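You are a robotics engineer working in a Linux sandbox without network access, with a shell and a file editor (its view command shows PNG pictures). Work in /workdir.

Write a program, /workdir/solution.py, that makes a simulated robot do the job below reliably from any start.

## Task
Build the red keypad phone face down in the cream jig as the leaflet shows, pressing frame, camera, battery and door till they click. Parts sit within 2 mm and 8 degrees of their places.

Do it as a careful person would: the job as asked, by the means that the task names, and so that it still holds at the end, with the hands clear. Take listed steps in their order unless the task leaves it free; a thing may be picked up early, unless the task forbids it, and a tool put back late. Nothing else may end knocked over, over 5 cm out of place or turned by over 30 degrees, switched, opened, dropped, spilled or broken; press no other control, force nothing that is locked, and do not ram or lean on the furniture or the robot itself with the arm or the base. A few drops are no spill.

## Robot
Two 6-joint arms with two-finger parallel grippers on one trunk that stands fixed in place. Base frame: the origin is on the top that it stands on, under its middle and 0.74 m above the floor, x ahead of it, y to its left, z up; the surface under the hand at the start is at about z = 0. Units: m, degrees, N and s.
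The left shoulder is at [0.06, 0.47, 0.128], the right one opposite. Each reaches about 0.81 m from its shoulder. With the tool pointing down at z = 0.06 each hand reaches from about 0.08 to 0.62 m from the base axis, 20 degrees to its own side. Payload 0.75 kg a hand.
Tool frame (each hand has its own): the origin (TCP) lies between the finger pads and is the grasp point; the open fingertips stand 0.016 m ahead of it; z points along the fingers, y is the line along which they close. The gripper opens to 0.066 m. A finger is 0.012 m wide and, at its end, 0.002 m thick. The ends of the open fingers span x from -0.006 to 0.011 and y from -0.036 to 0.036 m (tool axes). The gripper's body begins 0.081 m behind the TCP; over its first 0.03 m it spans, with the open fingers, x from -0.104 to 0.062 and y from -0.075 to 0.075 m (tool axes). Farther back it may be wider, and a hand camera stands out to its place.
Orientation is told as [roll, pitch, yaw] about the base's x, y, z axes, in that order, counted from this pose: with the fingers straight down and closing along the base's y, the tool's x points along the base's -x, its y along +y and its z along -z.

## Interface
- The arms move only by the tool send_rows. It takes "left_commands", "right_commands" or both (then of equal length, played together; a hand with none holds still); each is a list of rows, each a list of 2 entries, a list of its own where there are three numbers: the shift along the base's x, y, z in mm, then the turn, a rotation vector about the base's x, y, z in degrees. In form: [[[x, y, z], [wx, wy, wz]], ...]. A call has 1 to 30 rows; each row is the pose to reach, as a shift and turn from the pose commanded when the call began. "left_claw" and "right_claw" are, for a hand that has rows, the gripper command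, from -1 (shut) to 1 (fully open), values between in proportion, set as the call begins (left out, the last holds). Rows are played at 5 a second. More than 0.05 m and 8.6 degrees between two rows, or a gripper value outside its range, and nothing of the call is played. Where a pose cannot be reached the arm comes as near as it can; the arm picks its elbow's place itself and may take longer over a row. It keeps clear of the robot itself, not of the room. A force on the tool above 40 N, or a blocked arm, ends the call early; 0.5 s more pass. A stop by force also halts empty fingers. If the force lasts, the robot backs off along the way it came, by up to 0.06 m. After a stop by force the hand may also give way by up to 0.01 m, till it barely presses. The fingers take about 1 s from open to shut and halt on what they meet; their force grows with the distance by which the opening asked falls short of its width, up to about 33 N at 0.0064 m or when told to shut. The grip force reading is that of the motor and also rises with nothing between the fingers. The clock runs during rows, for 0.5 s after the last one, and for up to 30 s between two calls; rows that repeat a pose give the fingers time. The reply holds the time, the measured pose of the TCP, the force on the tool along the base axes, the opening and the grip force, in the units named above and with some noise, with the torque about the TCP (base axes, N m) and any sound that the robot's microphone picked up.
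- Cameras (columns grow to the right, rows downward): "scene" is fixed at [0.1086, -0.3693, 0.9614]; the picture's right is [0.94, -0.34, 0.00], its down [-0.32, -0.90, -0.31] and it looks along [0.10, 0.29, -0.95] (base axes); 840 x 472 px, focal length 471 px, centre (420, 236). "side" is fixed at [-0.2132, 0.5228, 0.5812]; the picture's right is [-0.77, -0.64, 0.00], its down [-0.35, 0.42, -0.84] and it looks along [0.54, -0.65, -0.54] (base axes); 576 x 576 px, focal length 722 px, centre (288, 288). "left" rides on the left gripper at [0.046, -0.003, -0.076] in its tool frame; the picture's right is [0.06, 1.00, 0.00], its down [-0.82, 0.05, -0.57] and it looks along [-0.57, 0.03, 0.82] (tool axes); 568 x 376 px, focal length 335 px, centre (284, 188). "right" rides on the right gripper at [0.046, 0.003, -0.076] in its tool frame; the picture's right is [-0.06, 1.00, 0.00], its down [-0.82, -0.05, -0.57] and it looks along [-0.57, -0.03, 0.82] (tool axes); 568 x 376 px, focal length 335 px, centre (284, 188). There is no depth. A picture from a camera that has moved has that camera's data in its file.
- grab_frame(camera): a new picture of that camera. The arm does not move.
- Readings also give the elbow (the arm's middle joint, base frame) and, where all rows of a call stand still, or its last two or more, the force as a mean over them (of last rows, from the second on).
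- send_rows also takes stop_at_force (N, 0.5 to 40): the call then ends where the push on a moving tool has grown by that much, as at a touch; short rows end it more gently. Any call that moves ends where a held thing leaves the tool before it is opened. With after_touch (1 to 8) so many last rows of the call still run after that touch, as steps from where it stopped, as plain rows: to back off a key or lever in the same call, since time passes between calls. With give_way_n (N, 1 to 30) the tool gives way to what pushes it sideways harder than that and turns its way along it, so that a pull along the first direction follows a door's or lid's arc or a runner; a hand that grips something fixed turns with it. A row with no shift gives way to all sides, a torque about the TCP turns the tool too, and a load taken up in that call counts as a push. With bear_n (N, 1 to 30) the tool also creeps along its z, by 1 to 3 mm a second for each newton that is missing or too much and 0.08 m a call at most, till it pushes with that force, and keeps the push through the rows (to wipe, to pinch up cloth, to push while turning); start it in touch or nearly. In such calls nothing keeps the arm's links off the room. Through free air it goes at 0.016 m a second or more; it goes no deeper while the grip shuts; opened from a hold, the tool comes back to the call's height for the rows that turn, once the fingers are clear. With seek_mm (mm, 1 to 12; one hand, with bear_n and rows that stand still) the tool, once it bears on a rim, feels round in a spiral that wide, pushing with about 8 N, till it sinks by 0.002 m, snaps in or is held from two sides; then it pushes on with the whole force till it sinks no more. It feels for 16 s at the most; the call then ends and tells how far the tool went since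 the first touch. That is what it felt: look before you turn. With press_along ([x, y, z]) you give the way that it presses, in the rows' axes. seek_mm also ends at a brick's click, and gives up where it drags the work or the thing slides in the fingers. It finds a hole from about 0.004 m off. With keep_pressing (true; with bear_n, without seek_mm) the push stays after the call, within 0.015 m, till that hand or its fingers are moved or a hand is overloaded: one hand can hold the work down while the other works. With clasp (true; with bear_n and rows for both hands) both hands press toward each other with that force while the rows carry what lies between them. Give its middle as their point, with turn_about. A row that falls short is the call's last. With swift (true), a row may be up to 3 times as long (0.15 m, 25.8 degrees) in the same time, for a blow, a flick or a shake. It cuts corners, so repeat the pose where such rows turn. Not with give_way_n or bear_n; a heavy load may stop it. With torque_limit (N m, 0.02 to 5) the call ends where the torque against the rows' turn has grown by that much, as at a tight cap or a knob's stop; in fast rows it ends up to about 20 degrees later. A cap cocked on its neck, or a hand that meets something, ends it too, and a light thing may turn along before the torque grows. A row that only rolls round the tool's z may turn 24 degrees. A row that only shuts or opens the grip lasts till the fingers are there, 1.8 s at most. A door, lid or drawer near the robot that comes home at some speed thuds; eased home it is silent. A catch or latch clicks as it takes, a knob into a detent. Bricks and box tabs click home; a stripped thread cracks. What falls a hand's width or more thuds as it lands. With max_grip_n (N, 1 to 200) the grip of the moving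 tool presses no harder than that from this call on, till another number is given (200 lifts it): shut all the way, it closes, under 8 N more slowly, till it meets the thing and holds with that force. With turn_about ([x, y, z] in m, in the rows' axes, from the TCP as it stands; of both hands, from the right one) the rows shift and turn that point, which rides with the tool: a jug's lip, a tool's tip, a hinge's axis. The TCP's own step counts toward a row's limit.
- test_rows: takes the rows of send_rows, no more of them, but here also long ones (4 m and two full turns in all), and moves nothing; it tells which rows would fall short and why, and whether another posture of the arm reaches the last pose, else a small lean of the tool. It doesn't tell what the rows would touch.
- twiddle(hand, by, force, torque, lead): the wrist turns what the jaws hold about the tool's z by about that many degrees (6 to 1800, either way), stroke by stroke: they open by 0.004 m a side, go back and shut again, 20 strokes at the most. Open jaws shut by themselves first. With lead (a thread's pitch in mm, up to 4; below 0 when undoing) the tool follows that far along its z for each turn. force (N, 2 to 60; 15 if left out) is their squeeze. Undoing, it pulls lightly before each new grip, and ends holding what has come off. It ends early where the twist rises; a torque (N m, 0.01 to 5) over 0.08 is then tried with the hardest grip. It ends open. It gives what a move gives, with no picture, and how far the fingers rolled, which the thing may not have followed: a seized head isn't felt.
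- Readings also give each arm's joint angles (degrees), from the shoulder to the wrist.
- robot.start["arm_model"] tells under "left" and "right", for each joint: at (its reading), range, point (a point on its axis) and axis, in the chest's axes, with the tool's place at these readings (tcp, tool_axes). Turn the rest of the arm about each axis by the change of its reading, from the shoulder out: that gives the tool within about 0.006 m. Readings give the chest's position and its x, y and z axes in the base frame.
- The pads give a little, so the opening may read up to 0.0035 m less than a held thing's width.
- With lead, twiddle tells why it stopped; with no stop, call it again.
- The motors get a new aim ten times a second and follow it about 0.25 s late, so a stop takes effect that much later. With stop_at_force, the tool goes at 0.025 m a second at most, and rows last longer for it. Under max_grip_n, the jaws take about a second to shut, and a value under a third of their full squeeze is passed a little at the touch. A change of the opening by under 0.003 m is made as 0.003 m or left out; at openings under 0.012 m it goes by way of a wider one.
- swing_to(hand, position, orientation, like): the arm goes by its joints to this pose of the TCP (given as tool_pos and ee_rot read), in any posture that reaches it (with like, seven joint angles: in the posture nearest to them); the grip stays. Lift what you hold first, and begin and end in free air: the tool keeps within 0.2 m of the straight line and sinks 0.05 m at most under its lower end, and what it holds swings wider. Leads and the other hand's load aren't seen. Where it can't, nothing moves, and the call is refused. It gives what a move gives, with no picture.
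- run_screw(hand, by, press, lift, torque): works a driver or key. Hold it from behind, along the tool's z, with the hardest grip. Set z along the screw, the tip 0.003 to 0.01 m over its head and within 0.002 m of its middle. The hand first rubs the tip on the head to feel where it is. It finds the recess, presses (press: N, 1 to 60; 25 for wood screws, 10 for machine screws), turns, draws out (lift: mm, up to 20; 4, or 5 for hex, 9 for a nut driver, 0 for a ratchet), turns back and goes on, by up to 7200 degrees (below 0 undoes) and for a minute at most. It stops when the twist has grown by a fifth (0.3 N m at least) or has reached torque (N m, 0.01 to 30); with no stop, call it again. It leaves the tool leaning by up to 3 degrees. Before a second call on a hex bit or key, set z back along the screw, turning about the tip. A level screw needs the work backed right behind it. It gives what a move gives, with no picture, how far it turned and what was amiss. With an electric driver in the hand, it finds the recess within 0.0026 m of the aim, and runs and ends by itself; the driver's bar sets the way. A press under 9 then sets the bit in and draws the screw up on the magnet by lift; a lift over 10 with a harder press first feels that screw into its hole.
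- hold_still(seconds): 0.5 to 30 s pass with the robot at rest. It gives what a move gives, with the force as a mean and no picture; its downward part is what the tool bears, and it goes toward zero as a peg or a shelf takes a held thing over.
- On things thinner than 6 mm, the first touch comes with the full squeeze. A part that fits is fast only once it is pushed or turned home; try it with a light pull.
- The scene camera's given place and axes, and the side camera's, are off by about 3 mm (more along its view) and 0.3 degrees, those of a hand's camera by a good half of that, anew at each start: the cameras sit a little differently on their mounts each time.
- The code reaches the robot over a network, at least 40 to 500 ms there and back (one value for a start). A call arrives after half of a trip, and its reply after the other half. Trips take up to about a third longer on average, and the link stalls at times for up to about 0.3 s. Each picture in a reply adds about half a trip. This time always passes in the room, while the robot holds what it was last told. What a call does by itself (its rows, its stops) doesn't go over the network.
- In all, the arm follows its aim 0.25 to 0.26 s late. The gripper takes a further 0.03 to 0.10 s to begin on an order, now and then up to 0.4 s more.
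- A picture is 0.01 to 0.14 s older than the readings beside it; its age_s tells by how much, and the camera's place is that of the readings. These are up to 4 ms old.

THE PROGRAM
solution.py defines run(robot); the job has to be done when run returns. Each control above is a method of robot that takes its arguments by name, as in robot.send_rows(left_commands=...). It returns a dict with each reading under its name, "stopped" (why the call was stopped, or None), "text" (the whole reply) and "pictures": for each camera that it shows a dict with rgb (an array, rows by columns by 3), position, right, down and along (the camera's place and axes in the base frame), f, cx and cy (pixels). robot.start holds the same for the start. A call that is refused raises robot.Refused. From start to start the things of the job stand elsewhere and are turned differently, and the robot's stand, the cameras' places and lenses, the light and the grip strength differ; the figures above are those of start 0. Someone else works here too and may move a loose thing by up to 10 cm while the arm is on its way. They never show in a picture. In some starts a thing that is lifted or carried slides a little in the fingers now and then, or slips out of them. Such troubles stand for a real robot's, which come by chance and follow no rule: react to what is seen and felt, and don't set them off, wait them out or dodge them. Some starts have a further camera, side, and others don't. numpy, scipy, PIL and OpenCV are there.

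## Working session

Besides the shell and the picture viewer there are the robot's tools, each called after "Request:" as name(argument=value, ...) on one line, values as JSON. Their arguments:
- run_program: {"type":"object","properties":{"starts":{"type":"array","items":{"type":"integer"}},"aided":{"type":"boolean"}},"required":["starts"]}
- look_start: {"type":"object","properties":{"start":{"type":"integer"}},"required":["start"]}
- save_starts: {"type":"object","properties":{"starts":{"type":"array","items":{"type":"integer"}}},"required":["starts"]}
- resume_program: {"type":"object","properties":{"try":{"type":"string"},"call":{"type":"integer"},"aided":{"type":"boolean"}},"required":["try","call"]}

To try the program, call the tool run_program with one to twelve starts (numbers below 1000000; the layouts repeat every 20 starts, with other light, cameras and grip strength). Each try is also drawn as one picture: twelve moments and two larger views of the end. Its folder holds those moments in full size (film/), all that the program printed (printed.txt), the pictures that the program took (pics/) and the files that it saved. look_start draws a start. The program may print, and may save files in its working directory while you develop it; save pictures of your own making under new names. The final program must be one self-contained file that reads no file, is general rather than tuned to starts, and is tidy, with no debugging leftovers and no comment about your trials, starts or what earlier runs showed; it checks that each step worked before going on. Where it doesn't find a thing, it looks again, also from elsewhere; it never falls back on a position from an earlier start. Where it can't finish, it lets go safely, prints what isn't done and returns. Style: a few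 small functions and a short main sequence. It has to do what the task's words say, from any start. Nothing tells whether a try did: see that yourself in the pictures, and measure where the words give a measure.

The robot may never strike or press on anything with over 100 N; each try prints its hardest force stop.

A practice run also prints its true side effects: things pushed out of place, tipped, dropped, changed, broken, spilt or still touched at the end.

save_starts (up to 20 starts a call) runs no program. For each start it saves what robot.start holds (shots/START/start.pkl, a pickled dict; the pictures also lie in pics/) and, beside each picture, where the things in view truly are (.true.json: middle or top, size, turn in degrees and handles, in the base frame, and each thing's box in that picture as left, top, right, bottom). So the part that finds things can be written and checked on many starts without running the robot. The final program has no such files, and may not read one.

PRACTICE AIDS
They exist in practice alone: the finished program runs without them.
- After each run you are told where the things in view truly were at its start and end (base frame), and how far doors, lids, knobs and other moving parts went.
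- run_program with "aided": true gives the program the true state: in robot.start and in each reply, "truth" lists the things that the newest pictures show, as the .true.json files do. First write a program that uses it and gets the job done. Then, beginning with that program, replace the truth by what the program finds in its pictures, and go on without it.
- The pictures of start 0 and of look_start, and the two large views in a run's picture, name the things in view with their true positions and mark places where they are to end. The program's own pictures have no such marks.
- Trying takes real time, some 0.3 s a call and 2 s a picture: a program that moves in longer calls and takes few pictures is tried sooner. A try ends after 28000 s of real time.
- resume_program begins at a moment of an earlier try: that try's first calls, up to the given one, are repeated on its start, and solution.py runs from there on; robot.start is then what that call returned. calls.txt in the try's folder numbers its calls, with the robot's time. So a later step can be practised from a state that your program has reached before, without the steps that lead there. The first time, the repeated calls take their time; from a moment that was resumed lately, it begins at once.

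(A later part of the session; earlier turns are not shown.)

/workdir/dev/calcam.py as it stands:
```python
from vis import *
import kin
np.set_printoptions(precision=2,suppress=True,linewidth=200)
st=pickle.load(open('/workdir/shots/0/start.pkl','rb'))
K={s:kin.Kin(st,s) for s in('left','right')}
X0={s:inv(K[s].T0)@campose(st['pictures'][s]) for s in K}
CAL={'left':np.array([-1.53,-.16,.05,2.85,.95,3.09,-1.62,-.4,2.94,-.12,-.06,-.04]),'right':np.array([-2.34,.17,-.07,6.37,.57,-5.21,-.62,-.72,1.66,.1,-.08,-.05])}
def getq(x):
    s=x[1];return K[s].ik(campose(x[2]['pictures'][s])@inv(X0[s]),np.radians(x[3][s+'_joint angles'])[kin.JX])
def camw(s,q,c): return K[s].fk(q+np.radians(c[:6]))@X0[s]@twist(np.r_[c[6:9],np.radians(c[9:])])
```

```bash
cd /workdir; ls -la . src dev runs; cat src/a_geo.py
```

```text
.:
total 40
drwxr-xr-x  8 agent agent 4096 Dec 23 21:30 .
drwxr-xr-x 22 root  root  4096 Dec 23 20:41 ..
drwxr-xr-x  2 agent agent 4096 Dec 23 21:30 dev
drwxr-xr-x  2 agent agent 4096 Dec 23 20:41 pics
drwxr-xr-x 11 agent agent 4096 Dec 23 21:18 runs
drwxr-xr-x 22 agent agent 4096 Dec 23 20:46 shots
-rw-r--r--  1 agent agent 7099 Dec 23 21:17 solution.py
drwxr-xr-x  2 agent agent 4096 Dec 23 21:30 src
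drwxr-xr-x  3 agent agent 4096 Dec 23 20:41 start0

dev:
total 64736
drwxr-xr-x 2 agent agent     4096 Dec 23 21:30 .
drwxr-xr-x 8 agent agent     4096 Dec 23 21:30 ..
-rw-r--r-- 1 agent agent     3038 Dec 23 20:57 Ts.pkl
-rw-r--r-- 1 agent agent  1063245 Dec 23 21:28 a.png
-rw-r--r-- 1 agent agent  2187802 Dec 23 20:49 b.png
-rw-r--r-- 1 agent agent     1256 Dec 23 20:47 base0.py
-rw-r--r-- 1 agent agent     2154 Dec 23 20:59 base1.py
-rw-r--r-- 1 agent agent 26568790 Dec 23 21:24 cal.pkl
-rw-r--r-- 1 agent agent      633 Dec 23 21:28 calcam.py
-rw-r--r-- 1 agent agent     1439 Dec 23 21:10 f1.py
-rw-r--r-- 1 agent agent      715 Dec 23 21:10 f2.py
-rw-r--r-- 1 agent agent    23666 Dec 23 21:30 gba.pkl
-rw-r--r-- 1 agent agent    10269 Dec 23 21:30 gba.py
-rw-r--r-- 1 agent agent 18792018 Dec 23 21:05 hous.pkl
-rw-r--r-- 1 agent agent     2009 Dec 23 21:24 k1.py
-rw-r--r-- 1 agent agent     4608 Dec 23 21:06 kin.py
-rw-r--r-- 1 agent agent      882 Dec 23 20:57 m1.py
-rw-r--r-- 1 agent agent     1276 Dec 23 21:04 m2.py
-rw-r--r-- 1 agent agent      732 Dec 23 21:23 m3.py
-rw-r--r-- 1 agent agent     1488 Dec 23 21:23 m4.py
-rw-r--r-- 1 agent agent     1551 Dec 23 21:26 m5.py
-rw-r--r-- 1 agent agent      767 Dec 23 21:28 m6.py
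-rw-r--r-- 1 agent agent      797 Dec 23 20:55 mont.py
-rw-r--r-- 1 agent agent      425 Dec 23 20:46 sheet.py
-rw-r--r-- 1 agent agent  4041385 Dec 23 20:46 sheet0.png
-rw-r--r-- 1 agent agent  3971829 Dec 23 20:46 sheet1.png
-rw-r--r-- 1 agent agent  3971023 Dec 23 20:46 sheet2.png
-rw-r--r-- 1 agent agent  1356927 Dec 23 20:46 sheet3.png
-rw-r--r-- 1 agent agent      768 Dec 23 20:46 top.py
-rw-r--r-- 1 agent agent  4191533 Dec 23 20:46 tops.png
-rw-r--r-- 1 agent agent     7610 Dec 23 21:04 vis.py

runs:
total 44
drwxr-xr-x 11 agent agent 4096 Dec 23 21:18 .
drwxr-xr-x  8 agent agent 4096 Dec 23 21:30 ..
drwxr-xr-x  3 agent agent 4096 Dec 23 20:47 002_start3
drwxr-xr-x  4 agent agent 4096 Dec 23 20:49 003_start0
drwxr-xr-x  4 agent agent 4096 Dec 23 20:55 004_start0
drwxr-xr-x  4 agent agent 4096 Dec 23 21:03 005_start0
drwxr-xr-x  4 agent agent 4096 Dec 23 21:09 006_start0
drwxr-xr-x  4 agent agent 4096 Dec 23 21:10 006_start5
drwxr-xr-x  4 agent agent 4096 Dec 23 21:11 007_start0
drwxr-xr-x  4 agent agent 4096 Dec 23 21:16 008_start0
drwxr-xr-x  4 agent agent 4096 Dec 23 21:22 009_start0

src:
total 12
drwxr-xr-x 2 agent agent 4096 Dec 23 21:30 .
drwxr-xr-x 8 agent agent 4096 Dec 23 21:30 ..
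-rw-r--r-- 1 agent agent 3097 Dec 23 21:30 a_geo.py
"""Builds the keypad phone in its jig.  Lengths are in mm, poses are 4 x 4 matrices."""
import cv2
import numpy as np
from scipy.spatial.transform import Rotation

RAD = np.pi / 180


class Trouble(Exception):
    """A step that could not be done."""


# ---------------------------------------------------------------- poses

def pose(place=(0, 0, 0), turn=np.eye(3)):
    T = np.eye(4)
    T[:3, :3], T[:3, 3] = turn, place
    return T


def flat(x=0, y=0, z=0, yaw=0):
    c, s = np.cos(yaw * RAD), np.sin(yaw * RAD)
    return pose((x, y, z), [[c, -s, 0], [s, c, 0], [0, 0, 1]])


def nudge(v):
    """Pose from a shift and a rotation vector in degrees."""
    return pose(v[:3], cv2.Rodrigues(np.array(v[3:6], float) * RAD)[0])


def gap(A, B):
    """Shift and rotation vector in degrees that lead from pose B to pose A."""
    turn = Rotation.from_matrix(A[:3, :3] @ B[:3, :3].T).as_rotvec(degrees=True)
    return np.r_[A[:3, 3] - B[:3, 3], turn]


def inv(T):
    return pose(-T[:3, 3] @ T[:3, :3], T[:3, :3].T)


def carry(T, points):
    return np.asarray(points, float) @ T[:3, :3].T + T[:3, 3]


def heading(T):
    return np.arctan2(T[1, 0], T[0, 0]) / RAD


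def raised(T, by):
    return flat(z=by) @ T


def wrap(angle, period=360):
    return (angle + period / 2) % period - period / 2


def norm(v):
    return np.linalg.norm(v, axis=-1)


# ---------------------------------------------------------------- edges of things
# An edge sample is a row: point, height of the point when its side faces the camera,
# direction along the edge (counter-clockwise), and the colour change from inside to outside.

LIGHTER, DARKER = (1, 1, 1), (-1, -1, -1)
FROM_RED, TO_RED, FROM_GOLD, FROM_BLUE = (-1, 1, .3), (1, -.5, -.5), (-.6, -1, .6), (1, .3, -.6)


def samples(points, directions, change, foot=None):
    change = np.tile(np.array(change) / norm(change), (len(points), 1))
    low = points[:, 2] if foot is None else np.full(len(points), foot)
    return np.c_[points, low, directions / norm(directions)[:, None], change]


def line(a, b, change, foot=None, count=None):
    a, b = np.array(a, float), np.array(b, float)
    count = count or max(2, round(norm(b - a) / 1.6))
    steps = (np.arange(count)[:, None] + .5) / count
    return samples(a + (b - a) * steps, np.tile(b - a, (count, 1)), change, foot)


def disc(x, y, z, radius, change, foot=None, count=16):
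    a = (np.arange(count) + .5) * 2 * np.pi / count
    c, s = np.cos(a), np.sin(a)
    return samples(np.c_[x + radius * c, y + radius * s, z + 0 * a], np.c_[-s, c, 0 * a], change, foot)


def panel(x, y, z, length, width, change, corner=.6, foot=None):
    a, b, c = length / 2, width / 2, corner
    sides = [((c - a, -b), (a - c, -b)), ((a, c - b), (a, b - c)), ((a - c, b), (c - a, b)), ((-a, b - c), (-a, c - b))]
    rows = [line((x + p[0], y + p[1], z), (x + q[0], y + q[1], z), change, foot) for p, q in sides]
    if corner > 3:
        ring = disc(x, y, z, corner, change, foot)
        ring[:, :2] += np.sign(ring[:, :2] - (x, y)) * (a - c, b - c)
        rows.append(ring)
    return np.vstack(rows)
```

```bash
cd /workdir; cat dev/kin.py; cat dev/mont.py; cat dev/gba.py
```

```text
import pickle, os, time
import numpy as np
import cv2
from scipy.spatial.transform import Rotation as Rot
R0 = np.diag([-1., 1., -1.])
JX = [0, 1, 3, 4, 5, 6]
def rpy(a): return Rot.from_euler('xyz', a, degrees=True).as_matrix() @ R0
def pose(p=(0, 0, 0), R=np.eye(3)):
    T = np.eye(4); T[:3, :3] = R; T[:3, 3] = p; return T
def diff(A, B): return np.r_[A[:3, 3] - B[:3, 3], Rot.from_matrix(A[:3, :3] @ B[:3, :3].T).as_rotvec()]
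class Kin:
    def __init__(s, start, side):
        m = start['arm_model'][side]; c = np.array(start['chest position']) * 1000
        s.q0 = np.radians(m['at'])[JX]; s.pt = np.array(m['point'])[JX] * 1000 + c
        s.ax = np.array(m['axis'])[JX]; s.ax /= np.linalg.norm(s.ax, axis=1, keepdims=True)
        s.T0 = pose(np.array(m['tcp']) * 1000 + c, Rot.from_matrix(np.array(m['tool_axes']).T).as_matrix())
        s.lim = np.radians(m['range'])[JX]
    def chain(s, q):
        T = np.eye(4); P = []; A = []
        Rs = Rot.from_rotvec(s.ax * (q - s.q0)[:, None]).as_matrix()
        for R, p, a in zip(Rs, s.pt, s.ax):
            P.append(T[:3, :3] @ p + T[:3, 3]); A.append(T[:3, :3] @ a); T = T @ pose(p - R @ p, R)
        return T @ s.T0, np.array(P), np.array(A)
    def fk(s, q): return s.chain(q)[0]
    def jac(s, q):
        T, P, A = s.chain(q); return T, np.vstack([np.cross(A, T[:3, 3] - P).T, A.T])
    def ik(s, G, q):
        for _ in range(40):
            T, J = s.jac(q); e = diff(G, T); W = np.array([1, 1, 1, 200, 200, 200.])
            if np.abs(e * W).max() < 1e-3: break
            Jw = J * W[:, None]; d = np.linalg.solve(Jw.T @ Jw + np.eye(6), Jw.T @ (e * W))
            q = np.clip(q + d * min(1, .3 / np.abs(d).max()), s.lim[:, 0], s.lim[:, 1])
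        return q
def toolpose(r, side): return pose(np.array(r[side + '_tool_pos']) * 1000, rpy(r[side + '_ee_rot']))
LOG = []; CALLS = []
CAM = np.array([46, 0, -76.]); AL = np.array([-0.57, 0, 0.82])
class Arm(Kin):
    def __init__(s, robot, side):
        Kin.__init__(s, robot.start, side); s.robot, s.side = robot, side
        s.read(robot.start); s.C = s.T.copy()
    def read(s, r):
        s.r = r; s.T = toolpose(r, s.side); s.qr = np.radians(r[s.side + '_joint angles'])[JX]; s.q = s.ik(s.T, s.qr)
        s.f = np.array(r[s.side + '_wrist_force'])
    def note(s, r, tag):
        s.read(r); CALLS.append((tag, s.side, s.C.copy(), {k: v for k, v in r.items() if k != 'truth'}))
        extra = [l for l in r['text'].split('\n') if not l.startswith(('t:', 'left', 'right', 'chest'))]
        if extra or r['stopped']: print('  !', tag, r['stopped'], extra)
    def play(s, Ts, claw=None, tag='', **kw):
        while Ts:
            rows = [[list(d[:3]), list(np.degrees(d[3:]))] for d in (diff(T, s.C) for T in Ts[:30])]
            a = {s.side + '_commands': rows}
            if claw is not None: a[s.side + '_claw'] = claw
            r = s.robot.send_rows(**a, **kw); s.C = Ts[:30][-1].copy(); Ts = Ts[30:]; s.note(r, tag)
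    def goq(s, q, hold=1, **kw):
        q0 = s.ik(s.C, s.q); n = 1
        while True:
            Ts = [s.fk(q0 + (q - q0) * k / n) for k in range(n + 1)]
            D = np.array([diff(a, b) for a, b in zip(Ts[1:], Ts)])
            if np.linalg.norm(D[:, :3], axis=1).max() < 35 and np.linalg.norm(D[:, 3:], axis=1).max() < .14: break
            n += 1
        s.play(Ts[1:] + Ts[-1:] * hold, **kw)
    def solve(s, G):
        sg = 1 if s.side == 'left' else -1
        d = G[:2, 3] - s.pt[0, :2]; q1 = -sg * np.arctan2(d[1], d[0]); yaw = np.arctan2(G[0, 1] * -1, G[1, 1])
        return s.ik(G, np.array([q1, .2, 1.7, 0, 1.2, (q1 + sg * yaw + np.pi) % (2 * np.pi) - np.pi]))
    def go(s, G, **kw):
        q = s.solve(G); e = np.abs(diff(G, s.fk(q))).max()
        if e > .1 or q[2] < .2: print('unreachable', G[:3, 3], e); return False
        s.goq(q, **kw); return True
    def swing(s, p, a):
        r = s.robot.swing_to(hand=s.side, position=list(np.array(p) / 1000), orientation=list(a)); s.C = pose(p, rpy(a)); s.note(r, 'swing')
    def err(s): d = diff(s.T, s.C); return np.r_[d[:3], np.degrees(d[3:])].round(1)
    def pic(s, tag='', cam=None):
        r = s.robot.grab_frame(camera=cam or s.side); LOG.append((tag, cam or s.side, r, s.r)); return r
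    def view(s, tag, c, yaw, pitch, dist, claw=None, roll=0):
        R = rpy([roll, pitch, yaw]); p = np.array(c) - R @ AL * dist - R @ CAM
        if s.C[2, 3] < 75: s.go(pose(s.C[:3, 3] + [0, 0, 25], s.C[:3, :3]), hold=0)
        if s.go(pose(p, R), claw=claw, hold=3): s.pic(tag)
def dump():
    pickle.dump(LOG, open('log.pkl', 'wb')); pickle.dump(CALLS, open('calls.pkl', 'wb'))
import pickle,cv2,numpy as np,sys
def load(run): return pickle.load(open(f'/workdir/runs/{run}/log.pkl','rb'))
def mont(ims,cols,out,labels=None):
    ims=[i.copy() for i in ims]
    if labels:
        for i,l in zip(ims,labels): cv2.putText(i,str(l),(4,14),0,0.5,(0,255,255),1)
    h=max(i.shape[0] for i in ims); w=max(i.shape[1] for i in ims)
    ims=[np.pad(i,((0,h-i.shape[0]),(0,w-i.shape[1]),(0,0))) for i in ims]
    while len(ims)%cols: ims.append(np.zeros_like(ims[0]))
    cv2.imwrite(out,np.vstack([np.hstack(ims[i:i+cols]) for i in range(0,len(ims),cols)]))
def im(x): return x[2]['pictures'][x[1]]['rgb'][:,:,::-1].copy()
if __name__=='__main__':
    L=load(sys.argv[1]); idx=eval(sys.argv[2])
    mont([im(L[i]) for i in idx],3,'/workdir/dev/a.png',[f'{i} {L[i][0]}' for i in idx])
import sys;sys.path.insert(0,'/workdir/src')
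from calcam import *
import a_geo as g
from a_geo import panel,disc,line,LIGHTER,DARKER,FROM_RED,TO_RED,FROM_GOLD,FROM_BLUE
V=np.vstack
MOD={
'jig':(dict(L=146,W=70,r=5.2,sx=67.5,sy=29,sr=2.75,sz=1),lambda p:V([panel(0,0,0,p['L'],p['W'],(-1,-.6,-.3),p['r'])]+[disc(p['sx']*i,p['sy']*j,p['sz'],p['sr'],(1,0,-1),count=12) for i in(1,-1) for j in(1,-1)])),
'front housing':(dict(kx=-22.2,px=7.67,py=11.3,kw=6.2,kh=9.9,zk=1.5,wx=21.9,ww=37.8,wh=30.7,zw=1.5,L=112,W=48,r=5.5,zt=5),lambda p:V([panel(p['kx']+p['px']*i,p['py']*j,p['zk'],p['kw'],p['kh'],(1,0,0),1.5) for i in range(-2,3) for j in(-1,0,1)]+[panel(p['wx'],0,p['zw'],p['ww'],p['wh'],TO_RED),panel(0,0,p['zt'],p['L'],p['W'],FROM_RED,p['r'],0)])),
'rubber keymat':(dict(L=40,W=36,z=3,dx=-4,px=7.7,py=11.3,dr=1.4,bx=14.8,br=5,dz=3),lambda p:V([panel(0,0,p['z'],p['L'],p['W'],DARKER,2,p['z'])]+[disc(p['dx']+p['px']*(i-1.5),p['py']*j,p['dz'],p['dr'],LIGHTER,count=6) for i in range(4) for j in(-1,0,1)]+[disc(p['bx'],0,p['dz'],p['br'],(1,1,.5))])),
'display module':(dict(L=41,W=34,z=3,ox=-8,oy=9,oz=3),lambda p:V([panel(0,0,p['z'],p['L'],p['W'],DARKER,1.5,0),line((-19,-p['oy'],p['oz']),(-9,-p['oy'],p['oz']),(0,.5,1)),line((p['ox'],-8,p['oz']),(p['ox'],8,p['oz']),(0,.5,1)),line((-9,p['oy'],p['oz']),(-19,p['oy'],p['oz']),(0,.5,1))])),
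'keypad circuit board':(dict(a=53,b=21.5,c=16,z=1,sx=22.5,sl=28,sw=38,sz=2.5,cx=-19,cl=14,cw=16,cz=2,n0=-44,n1=47.5,ux=-50,ul=6,uw=8,uz=3),lambda p:V([line((-43,-p['b'],p['z']),(46,-p['b'],p['z']),(1,-1,0),0),line((46,p['b'],p['z']),(-43,p['b'],p['z']),(1,-1,0),0),line((p['a'],-15,p['z']),(p['a'],15,p['z']),(1,-1,0),0),line((-p['a'],15,p['z']),(-p['a'],5,p['z']),(1,-1,0),0),line((-p['a'],-5,p['z']),(-p['a'],-15,p['z']),(1,-1,0),0),
   line((p['n0'],21,p['z']),(p['n0'],17,p['z']),(1,-1,0),0),line((p['n0'],-17,p['z']),(p['n0'],-21,p['z']),(1,-1,0),0),line((p['n1'],17,p['z']),(p['n1'],21,p['z']),(1,-1,0),0),line((p['n1'],-21,p['z']),(p['n1'],-17,p['z']),(1,-1,0),0),
   line((-52,-p['c'],p['z']),(-45,-p['c'],p['z']),(1,-1,0),0),line((-45,p['c'],p['z']),(-52,p['c'],p['z']),(1,-1,0),0),line((48,-p['c'],p['z']),(52,-p['c'],p['z']),(1,-1,0),0),line((52,p['c'],p['z']),(48,p['c'],p['z']),(1,-1,0),0),
   panel(p['sx'],0,p['sz'],p['sl'],p['sw'],DARKER),panel(p['cx'],0,p['cz'],p['cl'],p['cw'],(0,1,0),foot=p['z']),panel(p['ux'],0,p['uz'],p['ul'],p['uw'],DARKER)])),
'middle frame':(dict(L=112,W=48,r=5.5,zt=5,zb=0,hx=0,hl=30.5,hw=20.5,hz=6,il=26.5,iw=17.5,iz=5,cx=-5,cp=3,cy=2.54,cl=3.4,cw=1.7,cz=5,bx=27,by=10,bp=3.7,bz=7),lambda p:V([panel(0,0,p['zt'],p['L'],p['W'],LIGHTER,p['r'],p['zb']),panel(p['hx'],0,p['hz'],p['hl'],p['hw'],DARKER,2),panel(p['hx'],0,p['iz'],p['il'],p['iw'],LIGHTER,3)]+[panel(p['cx']+i*p['cp'],j*p['cy'],p['cz'],p['cl'],p['cw'],(-1,-.8,-.2),.3) for i in(-1,1) for j in(-1,0,1)]+[disc(p['bx'],p['by']+j*p['bp'],p['bz'],1,(-1,-.8,-.2),count=4) for j in(-1,0,1)])),
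'battery door':(dict(L=112,W=48,r=5.5,zt=6,zb=0,lx=42,ro=5.3,ri=3.7,z=8,gx=-42,gp=3,gy=-9,gl=12,gw=1.2,gz=8),lambda p:V([panel(0,0,p['zt'],p['L'],p['W'],FROM_RED,p['r'],p['zb']),disc(p['lx'],0,p['z'],p['ro'],(0,-1,-1)),disc(p['lx'],0,p['z'],p['ri'],LIGHTER)]+[panel(p['gx']+i*p['gp'],p['gy'],p['gz'],p['gw'],p['gl'],(1,0,0),.3) for i in range(-2,3)])),
'keypad battery':(dict(x0=-26.5,x1=22,x2=26.5,W=34,z=5,gx=24.8,gy=9.5,gp=3.5,gl=3.2,gw=2.3,gz=5),lambda p:V([line((-25,-p['W']/2,p['z']),(21,-p['W']/2,p['z']),DARKER),line((21,p['W']/2,p['z']),(-25,p['W']/2,p['z']),DARKER),line((p['x1'],-16,p['z']),(p['x1'],16,p['z']),DARKER),line((p['x0'],16,p['z']),(p['x0'],-16,p['z']),DARKER),line((p['x2'],-16,p['z']),(p['x2'],3,p['z']),(1,.6,0),0)]+[panel(p['gx'],p['gy']+j*p['gp'],p['gz'],p['gl'],p['gw'],(-1,-.8,-.2),.4) for j in(-1,0,1)])),
'sim card':(dict(L=25,W=15,z=.8,bx=-8.7,bl=5.3,bw=12.6,bz=.8),lambda p:V([panel(0,0,p['z'],p['L'],p['W'],FROM_GOLD,2.9,0),panel(p['bx'],0,p['bz'],p['bl'],p['bw'],FROM_BLUE)])),
'loudspeaker':(dict(R=8.8,z=4.5,r=5.9,dz=5),lambda p:V([disc(0,0,p['z'],p['R'],(1,.7,.3),0,28),disc(0,0,p['dz'],p['r'],DARKER,count=24)])),
'vibration motor':(dict(R=5,z=3,r=3.4,dz=3),lambda p:V([disc(0,0,p['z'],p['R'],(-.5,-.8,-1),count=20),disc(0,0,p['dz'],p['r'],(-.2,0,1))])),
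'microphone':(dict(L=8,W=8,z=3,r=2.25,dz=3),lambda p:V([panel(0,0,p['z'],p['L'],p['W'],FROM_BLUE,1.4,0),disc(0,0,p['dz'],p['r'],(-1,-.2,1),count=12)])),
'earpiece':(dict(L=7,W=12,z=3,l=4.5,w=8.4,dz=3),lambda p:V([panel(0,0,p['z'],p['L'],p['W'],(1,.7,.3),1.4,0),panel(0,0,p['dz'],p['l'],p['w'],(-1,-.8,-.2))])),
'camera module':(dict(L=9,W=9,z=4,r=1.9,dz=6,R=3.5,bz=6),lambda p:V([panel(0,0,p['z'],p['L'],p['W'],(1,.5,-.3),.8,0),disc(0,0,p['dz'],p['r'],(0,0,-1),count=12),disc(0,0,p['bz'],p['R'],LIGHTER)])),
}
def pts(T,M):
    c=inv(T)[:3,3];f=((c[:2]-M[:,:2])*np.c_[M[:,5],-M[:,4]]).sum(1)>0
    P=M[:,:3].copy();P[f,2]=M[f,3];return P
def edges2(I,mask,T,M,rad):
    P=pts(T,M);Q=ap(T,P);uv=proj(Q);t=proj(ap(T,P+.1*M[:,4:7]))-uv;t/=np.linalg.norm(t,axis=1,keepdims=True)
    n=np.c_[t[:,1],-t[:,0]]*-1*np.sign(inv(T)[2,3]);s=np.arange(-rad-1,rad+1.01,.25)
    pr=sum(samp(I,uv[:,None]+n[:,None]*s[None,:,None]+t[:,None]*k) for k in(-.8,0,.8))/3
    pr=np.einsum('nsc,nc->ns',pr,M[:,7:10]);gq=pr[:,4:]-pr[:,:-4];s=s[2:-2]
    pk=(gq[:,1:-1]>=gq[:,:-2])&(gq[:,1:-1]>gq[:,2:]);sc=gq[:,1:-1]*pk*np.exp(-.5*(s[1:-1]/(rad*.7))**2)
    i=sc.argmax(1)+1;r=np.arange(len(M));a,b,c=gq[r,i-1],gq[r,i],gq[r,i+1]
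    d=s[i]+.25*np.clip(.5*(a-c)/(a-2*b+c-1e-9),-.5,.5)
    ok=(uv[:,0]>3)&(uv[:,0]<564)&(uv[:,1]>3)&(uv[:,1]<372)&(sc.max(1)>.015)&(Q[:,2]>20)
    ok&=mask[np.clip(uv[:,1].astype(int),0,375),np.clip(uv[:,0].astype(int),0,567)]==0
    return Q,uv,n,d,ok
L4,L5,L9=load('004_start0'),load('005_start0'),load('009_start0')
HR=['front housing','rubber keymat','display module','keypad circuit board'];SR=['keypad battery','sim card','loudspeaker','vibration motor','microphone','earpiece','camera module']
views=[]
for i,x in enumerate(L4): views.append((x,['jig','middle frame']+SR+(HR if i<10 else HR[:2])+(['battery door'] if i<20 else [])))
for x in L5:
    if x[0]=='h' or x[0]=='bl t0 1': views.append((x,['jig','battery door']+HR+SR))
for i,x in enumerate(L9):
    if x[0]!='claw': views.append((x,['jig','middle frame','battery door']+SR+(HR if i<3 else [])))
TR={t['name']:t for t in L4[0][2]['truth']}
for c in('scene','side'):
    import json
    for t in json.load(open(f'/workdir/shots/0/pics/000_{c}.true.json'))['things']: TR[t['name']]=t
W0={n:(pose([TR[n]['centre'][0]*1000,TR[n]['centre'][1]*1000,TR[n]['foot_top_z'][0]*1000],rz(TR[n]['yaw'])) if n!='jig' else pose([261,10,11],rz(-89.5))) for n in MOD}
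if __name__=='__main__':
  names=list(MOD);par={n:dict(MOD[n][0]) for n in MOD};cal={s:CAL[s].copy() for s in CAL};ow={n:np.zeros(4) for n in MOD}
  cal['right'][0]+=-0.3
  VV=[(x[1],getq(x),cv2.GaussianBlur(x[2]['pictures'][x[1]]['rgb'].astype('f4')/255,(0,0),.5),fmask(x[1]),ns) for x,ns in views];jit=np.zeros((len(VV),6))
  ix={};k=0
  for s in cal: ix[s]=np.arange(k,k+12);k+=12
  for n in names: ix[n]=np.arange(k,k+4+len(par[n]));k+=4+len(par[n])
  NG=k;JS=np.array([.12,.12,.12,.04,.04,.04])
  def Wn(n,w): return pose(W0[n][:3,3]+w[:3],rz(w[3])@W0[n][:3,:3])
  for it,rad in enumerate((24,20,14,10,8,6,4,3,2,2,1.5,1.5,1.5,1.5)):
    Ms={};Ds={}
    for n in names:
        M=MOD[n][1](par[n]);D=[]
        for kk in par[n]:
            for e in(1e-4,-1e-4):
                q=dict(par[n]);q[kk]+=e;M2=MOD[n][1](q)
                if len(M2)==len(M): D.append((M2[:,:4]-M[:,:4])/e);break
        Ms[n]=M;Ds[n]=np.array(D)
    rows=[]
    for vi,(s,q,I,m,ns) in enumerate(VV):
        C=camw(s,q,cal[s])@g.nudge(jit[vi]);B=np.array([g.gap(inv(C)@camw(s,q,cal[s]+np.eye(12)[j]*1e-3)@g.nudge(jit[vi]),np.eye(4))/1e-3 for j in range(12)]).T
        JJ=[];dd=[];tag=[]
        for n in ns:
            if rad>6 and n in('front housing','rubber keymat') : continue
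            W=Wn(n,ow[n]);T=inv(C)@W;dist=np.linalg.norm(T[:3,3])
            if T[2,3]<40 or dist>260 or inv(T)[2,3]/dist<.4: continue
            Q,uv,nn,d,ok=edges2(I,m,T,Ms[n],rad)
            if ok.sum()<12: continue
            J3=np.c_[nn[:,0]*F/Q[:,2],nn[:,1]*F/Q[:,2],-(nn*(uv-[CX,CY])).sum(1)/Q[:,2]]
            Jc=-np.c_[J3,np.cross(Q,J3)*g.RAD];Jw=J3@C[:3,:3].T;Pw=ap(C,Q)-W[:3,3]
            near=pts(T,Ms[n])[:,2]!=Ms[n][:,2];D=Ds[n][:,:,:3].copy();D[:,near,2]=Ds[n][:,near,3]
            J=np.zeros((len(Q),NG+6));J[:,ix[s]]=Jc@B;J[:,NG:]=Jc
            J[:,ix[n]]=np.c_[Jw,np.cross(Pw,Jw)[:,2]*g.RAD,np.einsum('knj,nj->nk',D,J3@T[:3,:3])*(rad<=3)]
            JJ.append(J[ok]);dd.append(d[ok]);tag+=[n]*ok.sum()
        if JJ: rows.append((vi,V(JJ),np.concatenate(dd),np.array(tag)))
    sig=np.ones(NG);cur=np.zeros(NG)
    for s in cal: sig[ix[s]]=[4]*6+[2]*3+[.2]*3;cur[ix[s]]=cal[s]
    for n in names:
        sig[ix[n]]=[.3,.3,.01,.3]+[1.]*len(par[n]) if n!='jig' else [3,3,3,2]+[1.]*len(par[n]);cur[ix[n]]=np.r_[ow[n],np.array(list(par[n].values()))-list(MOD[n][0].values())]
    x=np.zeros(NG);xj=np.zeros((len(VV),6))
    for _ in range(4):
        H=np.diag(1/sig**2);b=-cur/sig**2;st_=[]
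        for vi,J,d,tag in rows:
            e=d-J@np.r_[x,xj[vi]];w=1/(1+(e/max(.35,rad*.15))**2)**2/max(.5,rad*.3)**2
            A=J.T@(J*w[:,None]);gg=J.T@(w*d);A[NG:,NG:]+=np.diag(1/JS**2);gg[NG:]-=jit[vi]/JS**2
            Ai=np.linalg.inv(A[NG:,NG:]);H+=A[:NG,:NG]-A[:NG,NG:]@Ai@A[NG:,:NG];b+=gg[:NG]-A[:NG,NG:]@Ai@gg[NG:];st_.append((vi,Ai,gg[NG:],A[NG:,:NG]))
        x=np.linalg.solve(H,b)
        for vi,Ai,g2,A2 in st_: xj[vi]=Ai@(g2-A2@x)
    jit+=xj
    for s in cal: cal[s]+=x[ix[s]]
    for n in names:
        ow[n]+=x[ix[n][:4]]
        for kk,v in zip(par[n],x[ix[n][4:]]): par[n][kk]+=v
  E={n:np.concatenate([(d-J@np.r_[x,xj[vi]])[tag==n] for vi,J,d,tag in rows]) for n in names};sd=np.sqrt(np.diag(np.linalg.inv(H)))
  print(cal,'jit',jit[[r[0] for r in rows]].std(0))
  for n in names: print(n,len(E[n]),'med %.2f in %.2f'%(np.median(abs(E[n])),(abs(E[n])<.7).mean()),Wn(n,ow[n])[:3,3],' '.join('%s=%.2f%s'%(k,v,'?' if s>.1 else '') for (k,v),s in zip(par[n].items(),sd[ix[n][4:]])))
  pickle.dump((cal,par,{n:Wn(n,ow[n]) for n in names},[camw(v[0],v[1],cal[v[0]])@g.nudge(j) for v,j in zip(VV,jit)]),open('gba.pkl','wb'))
```

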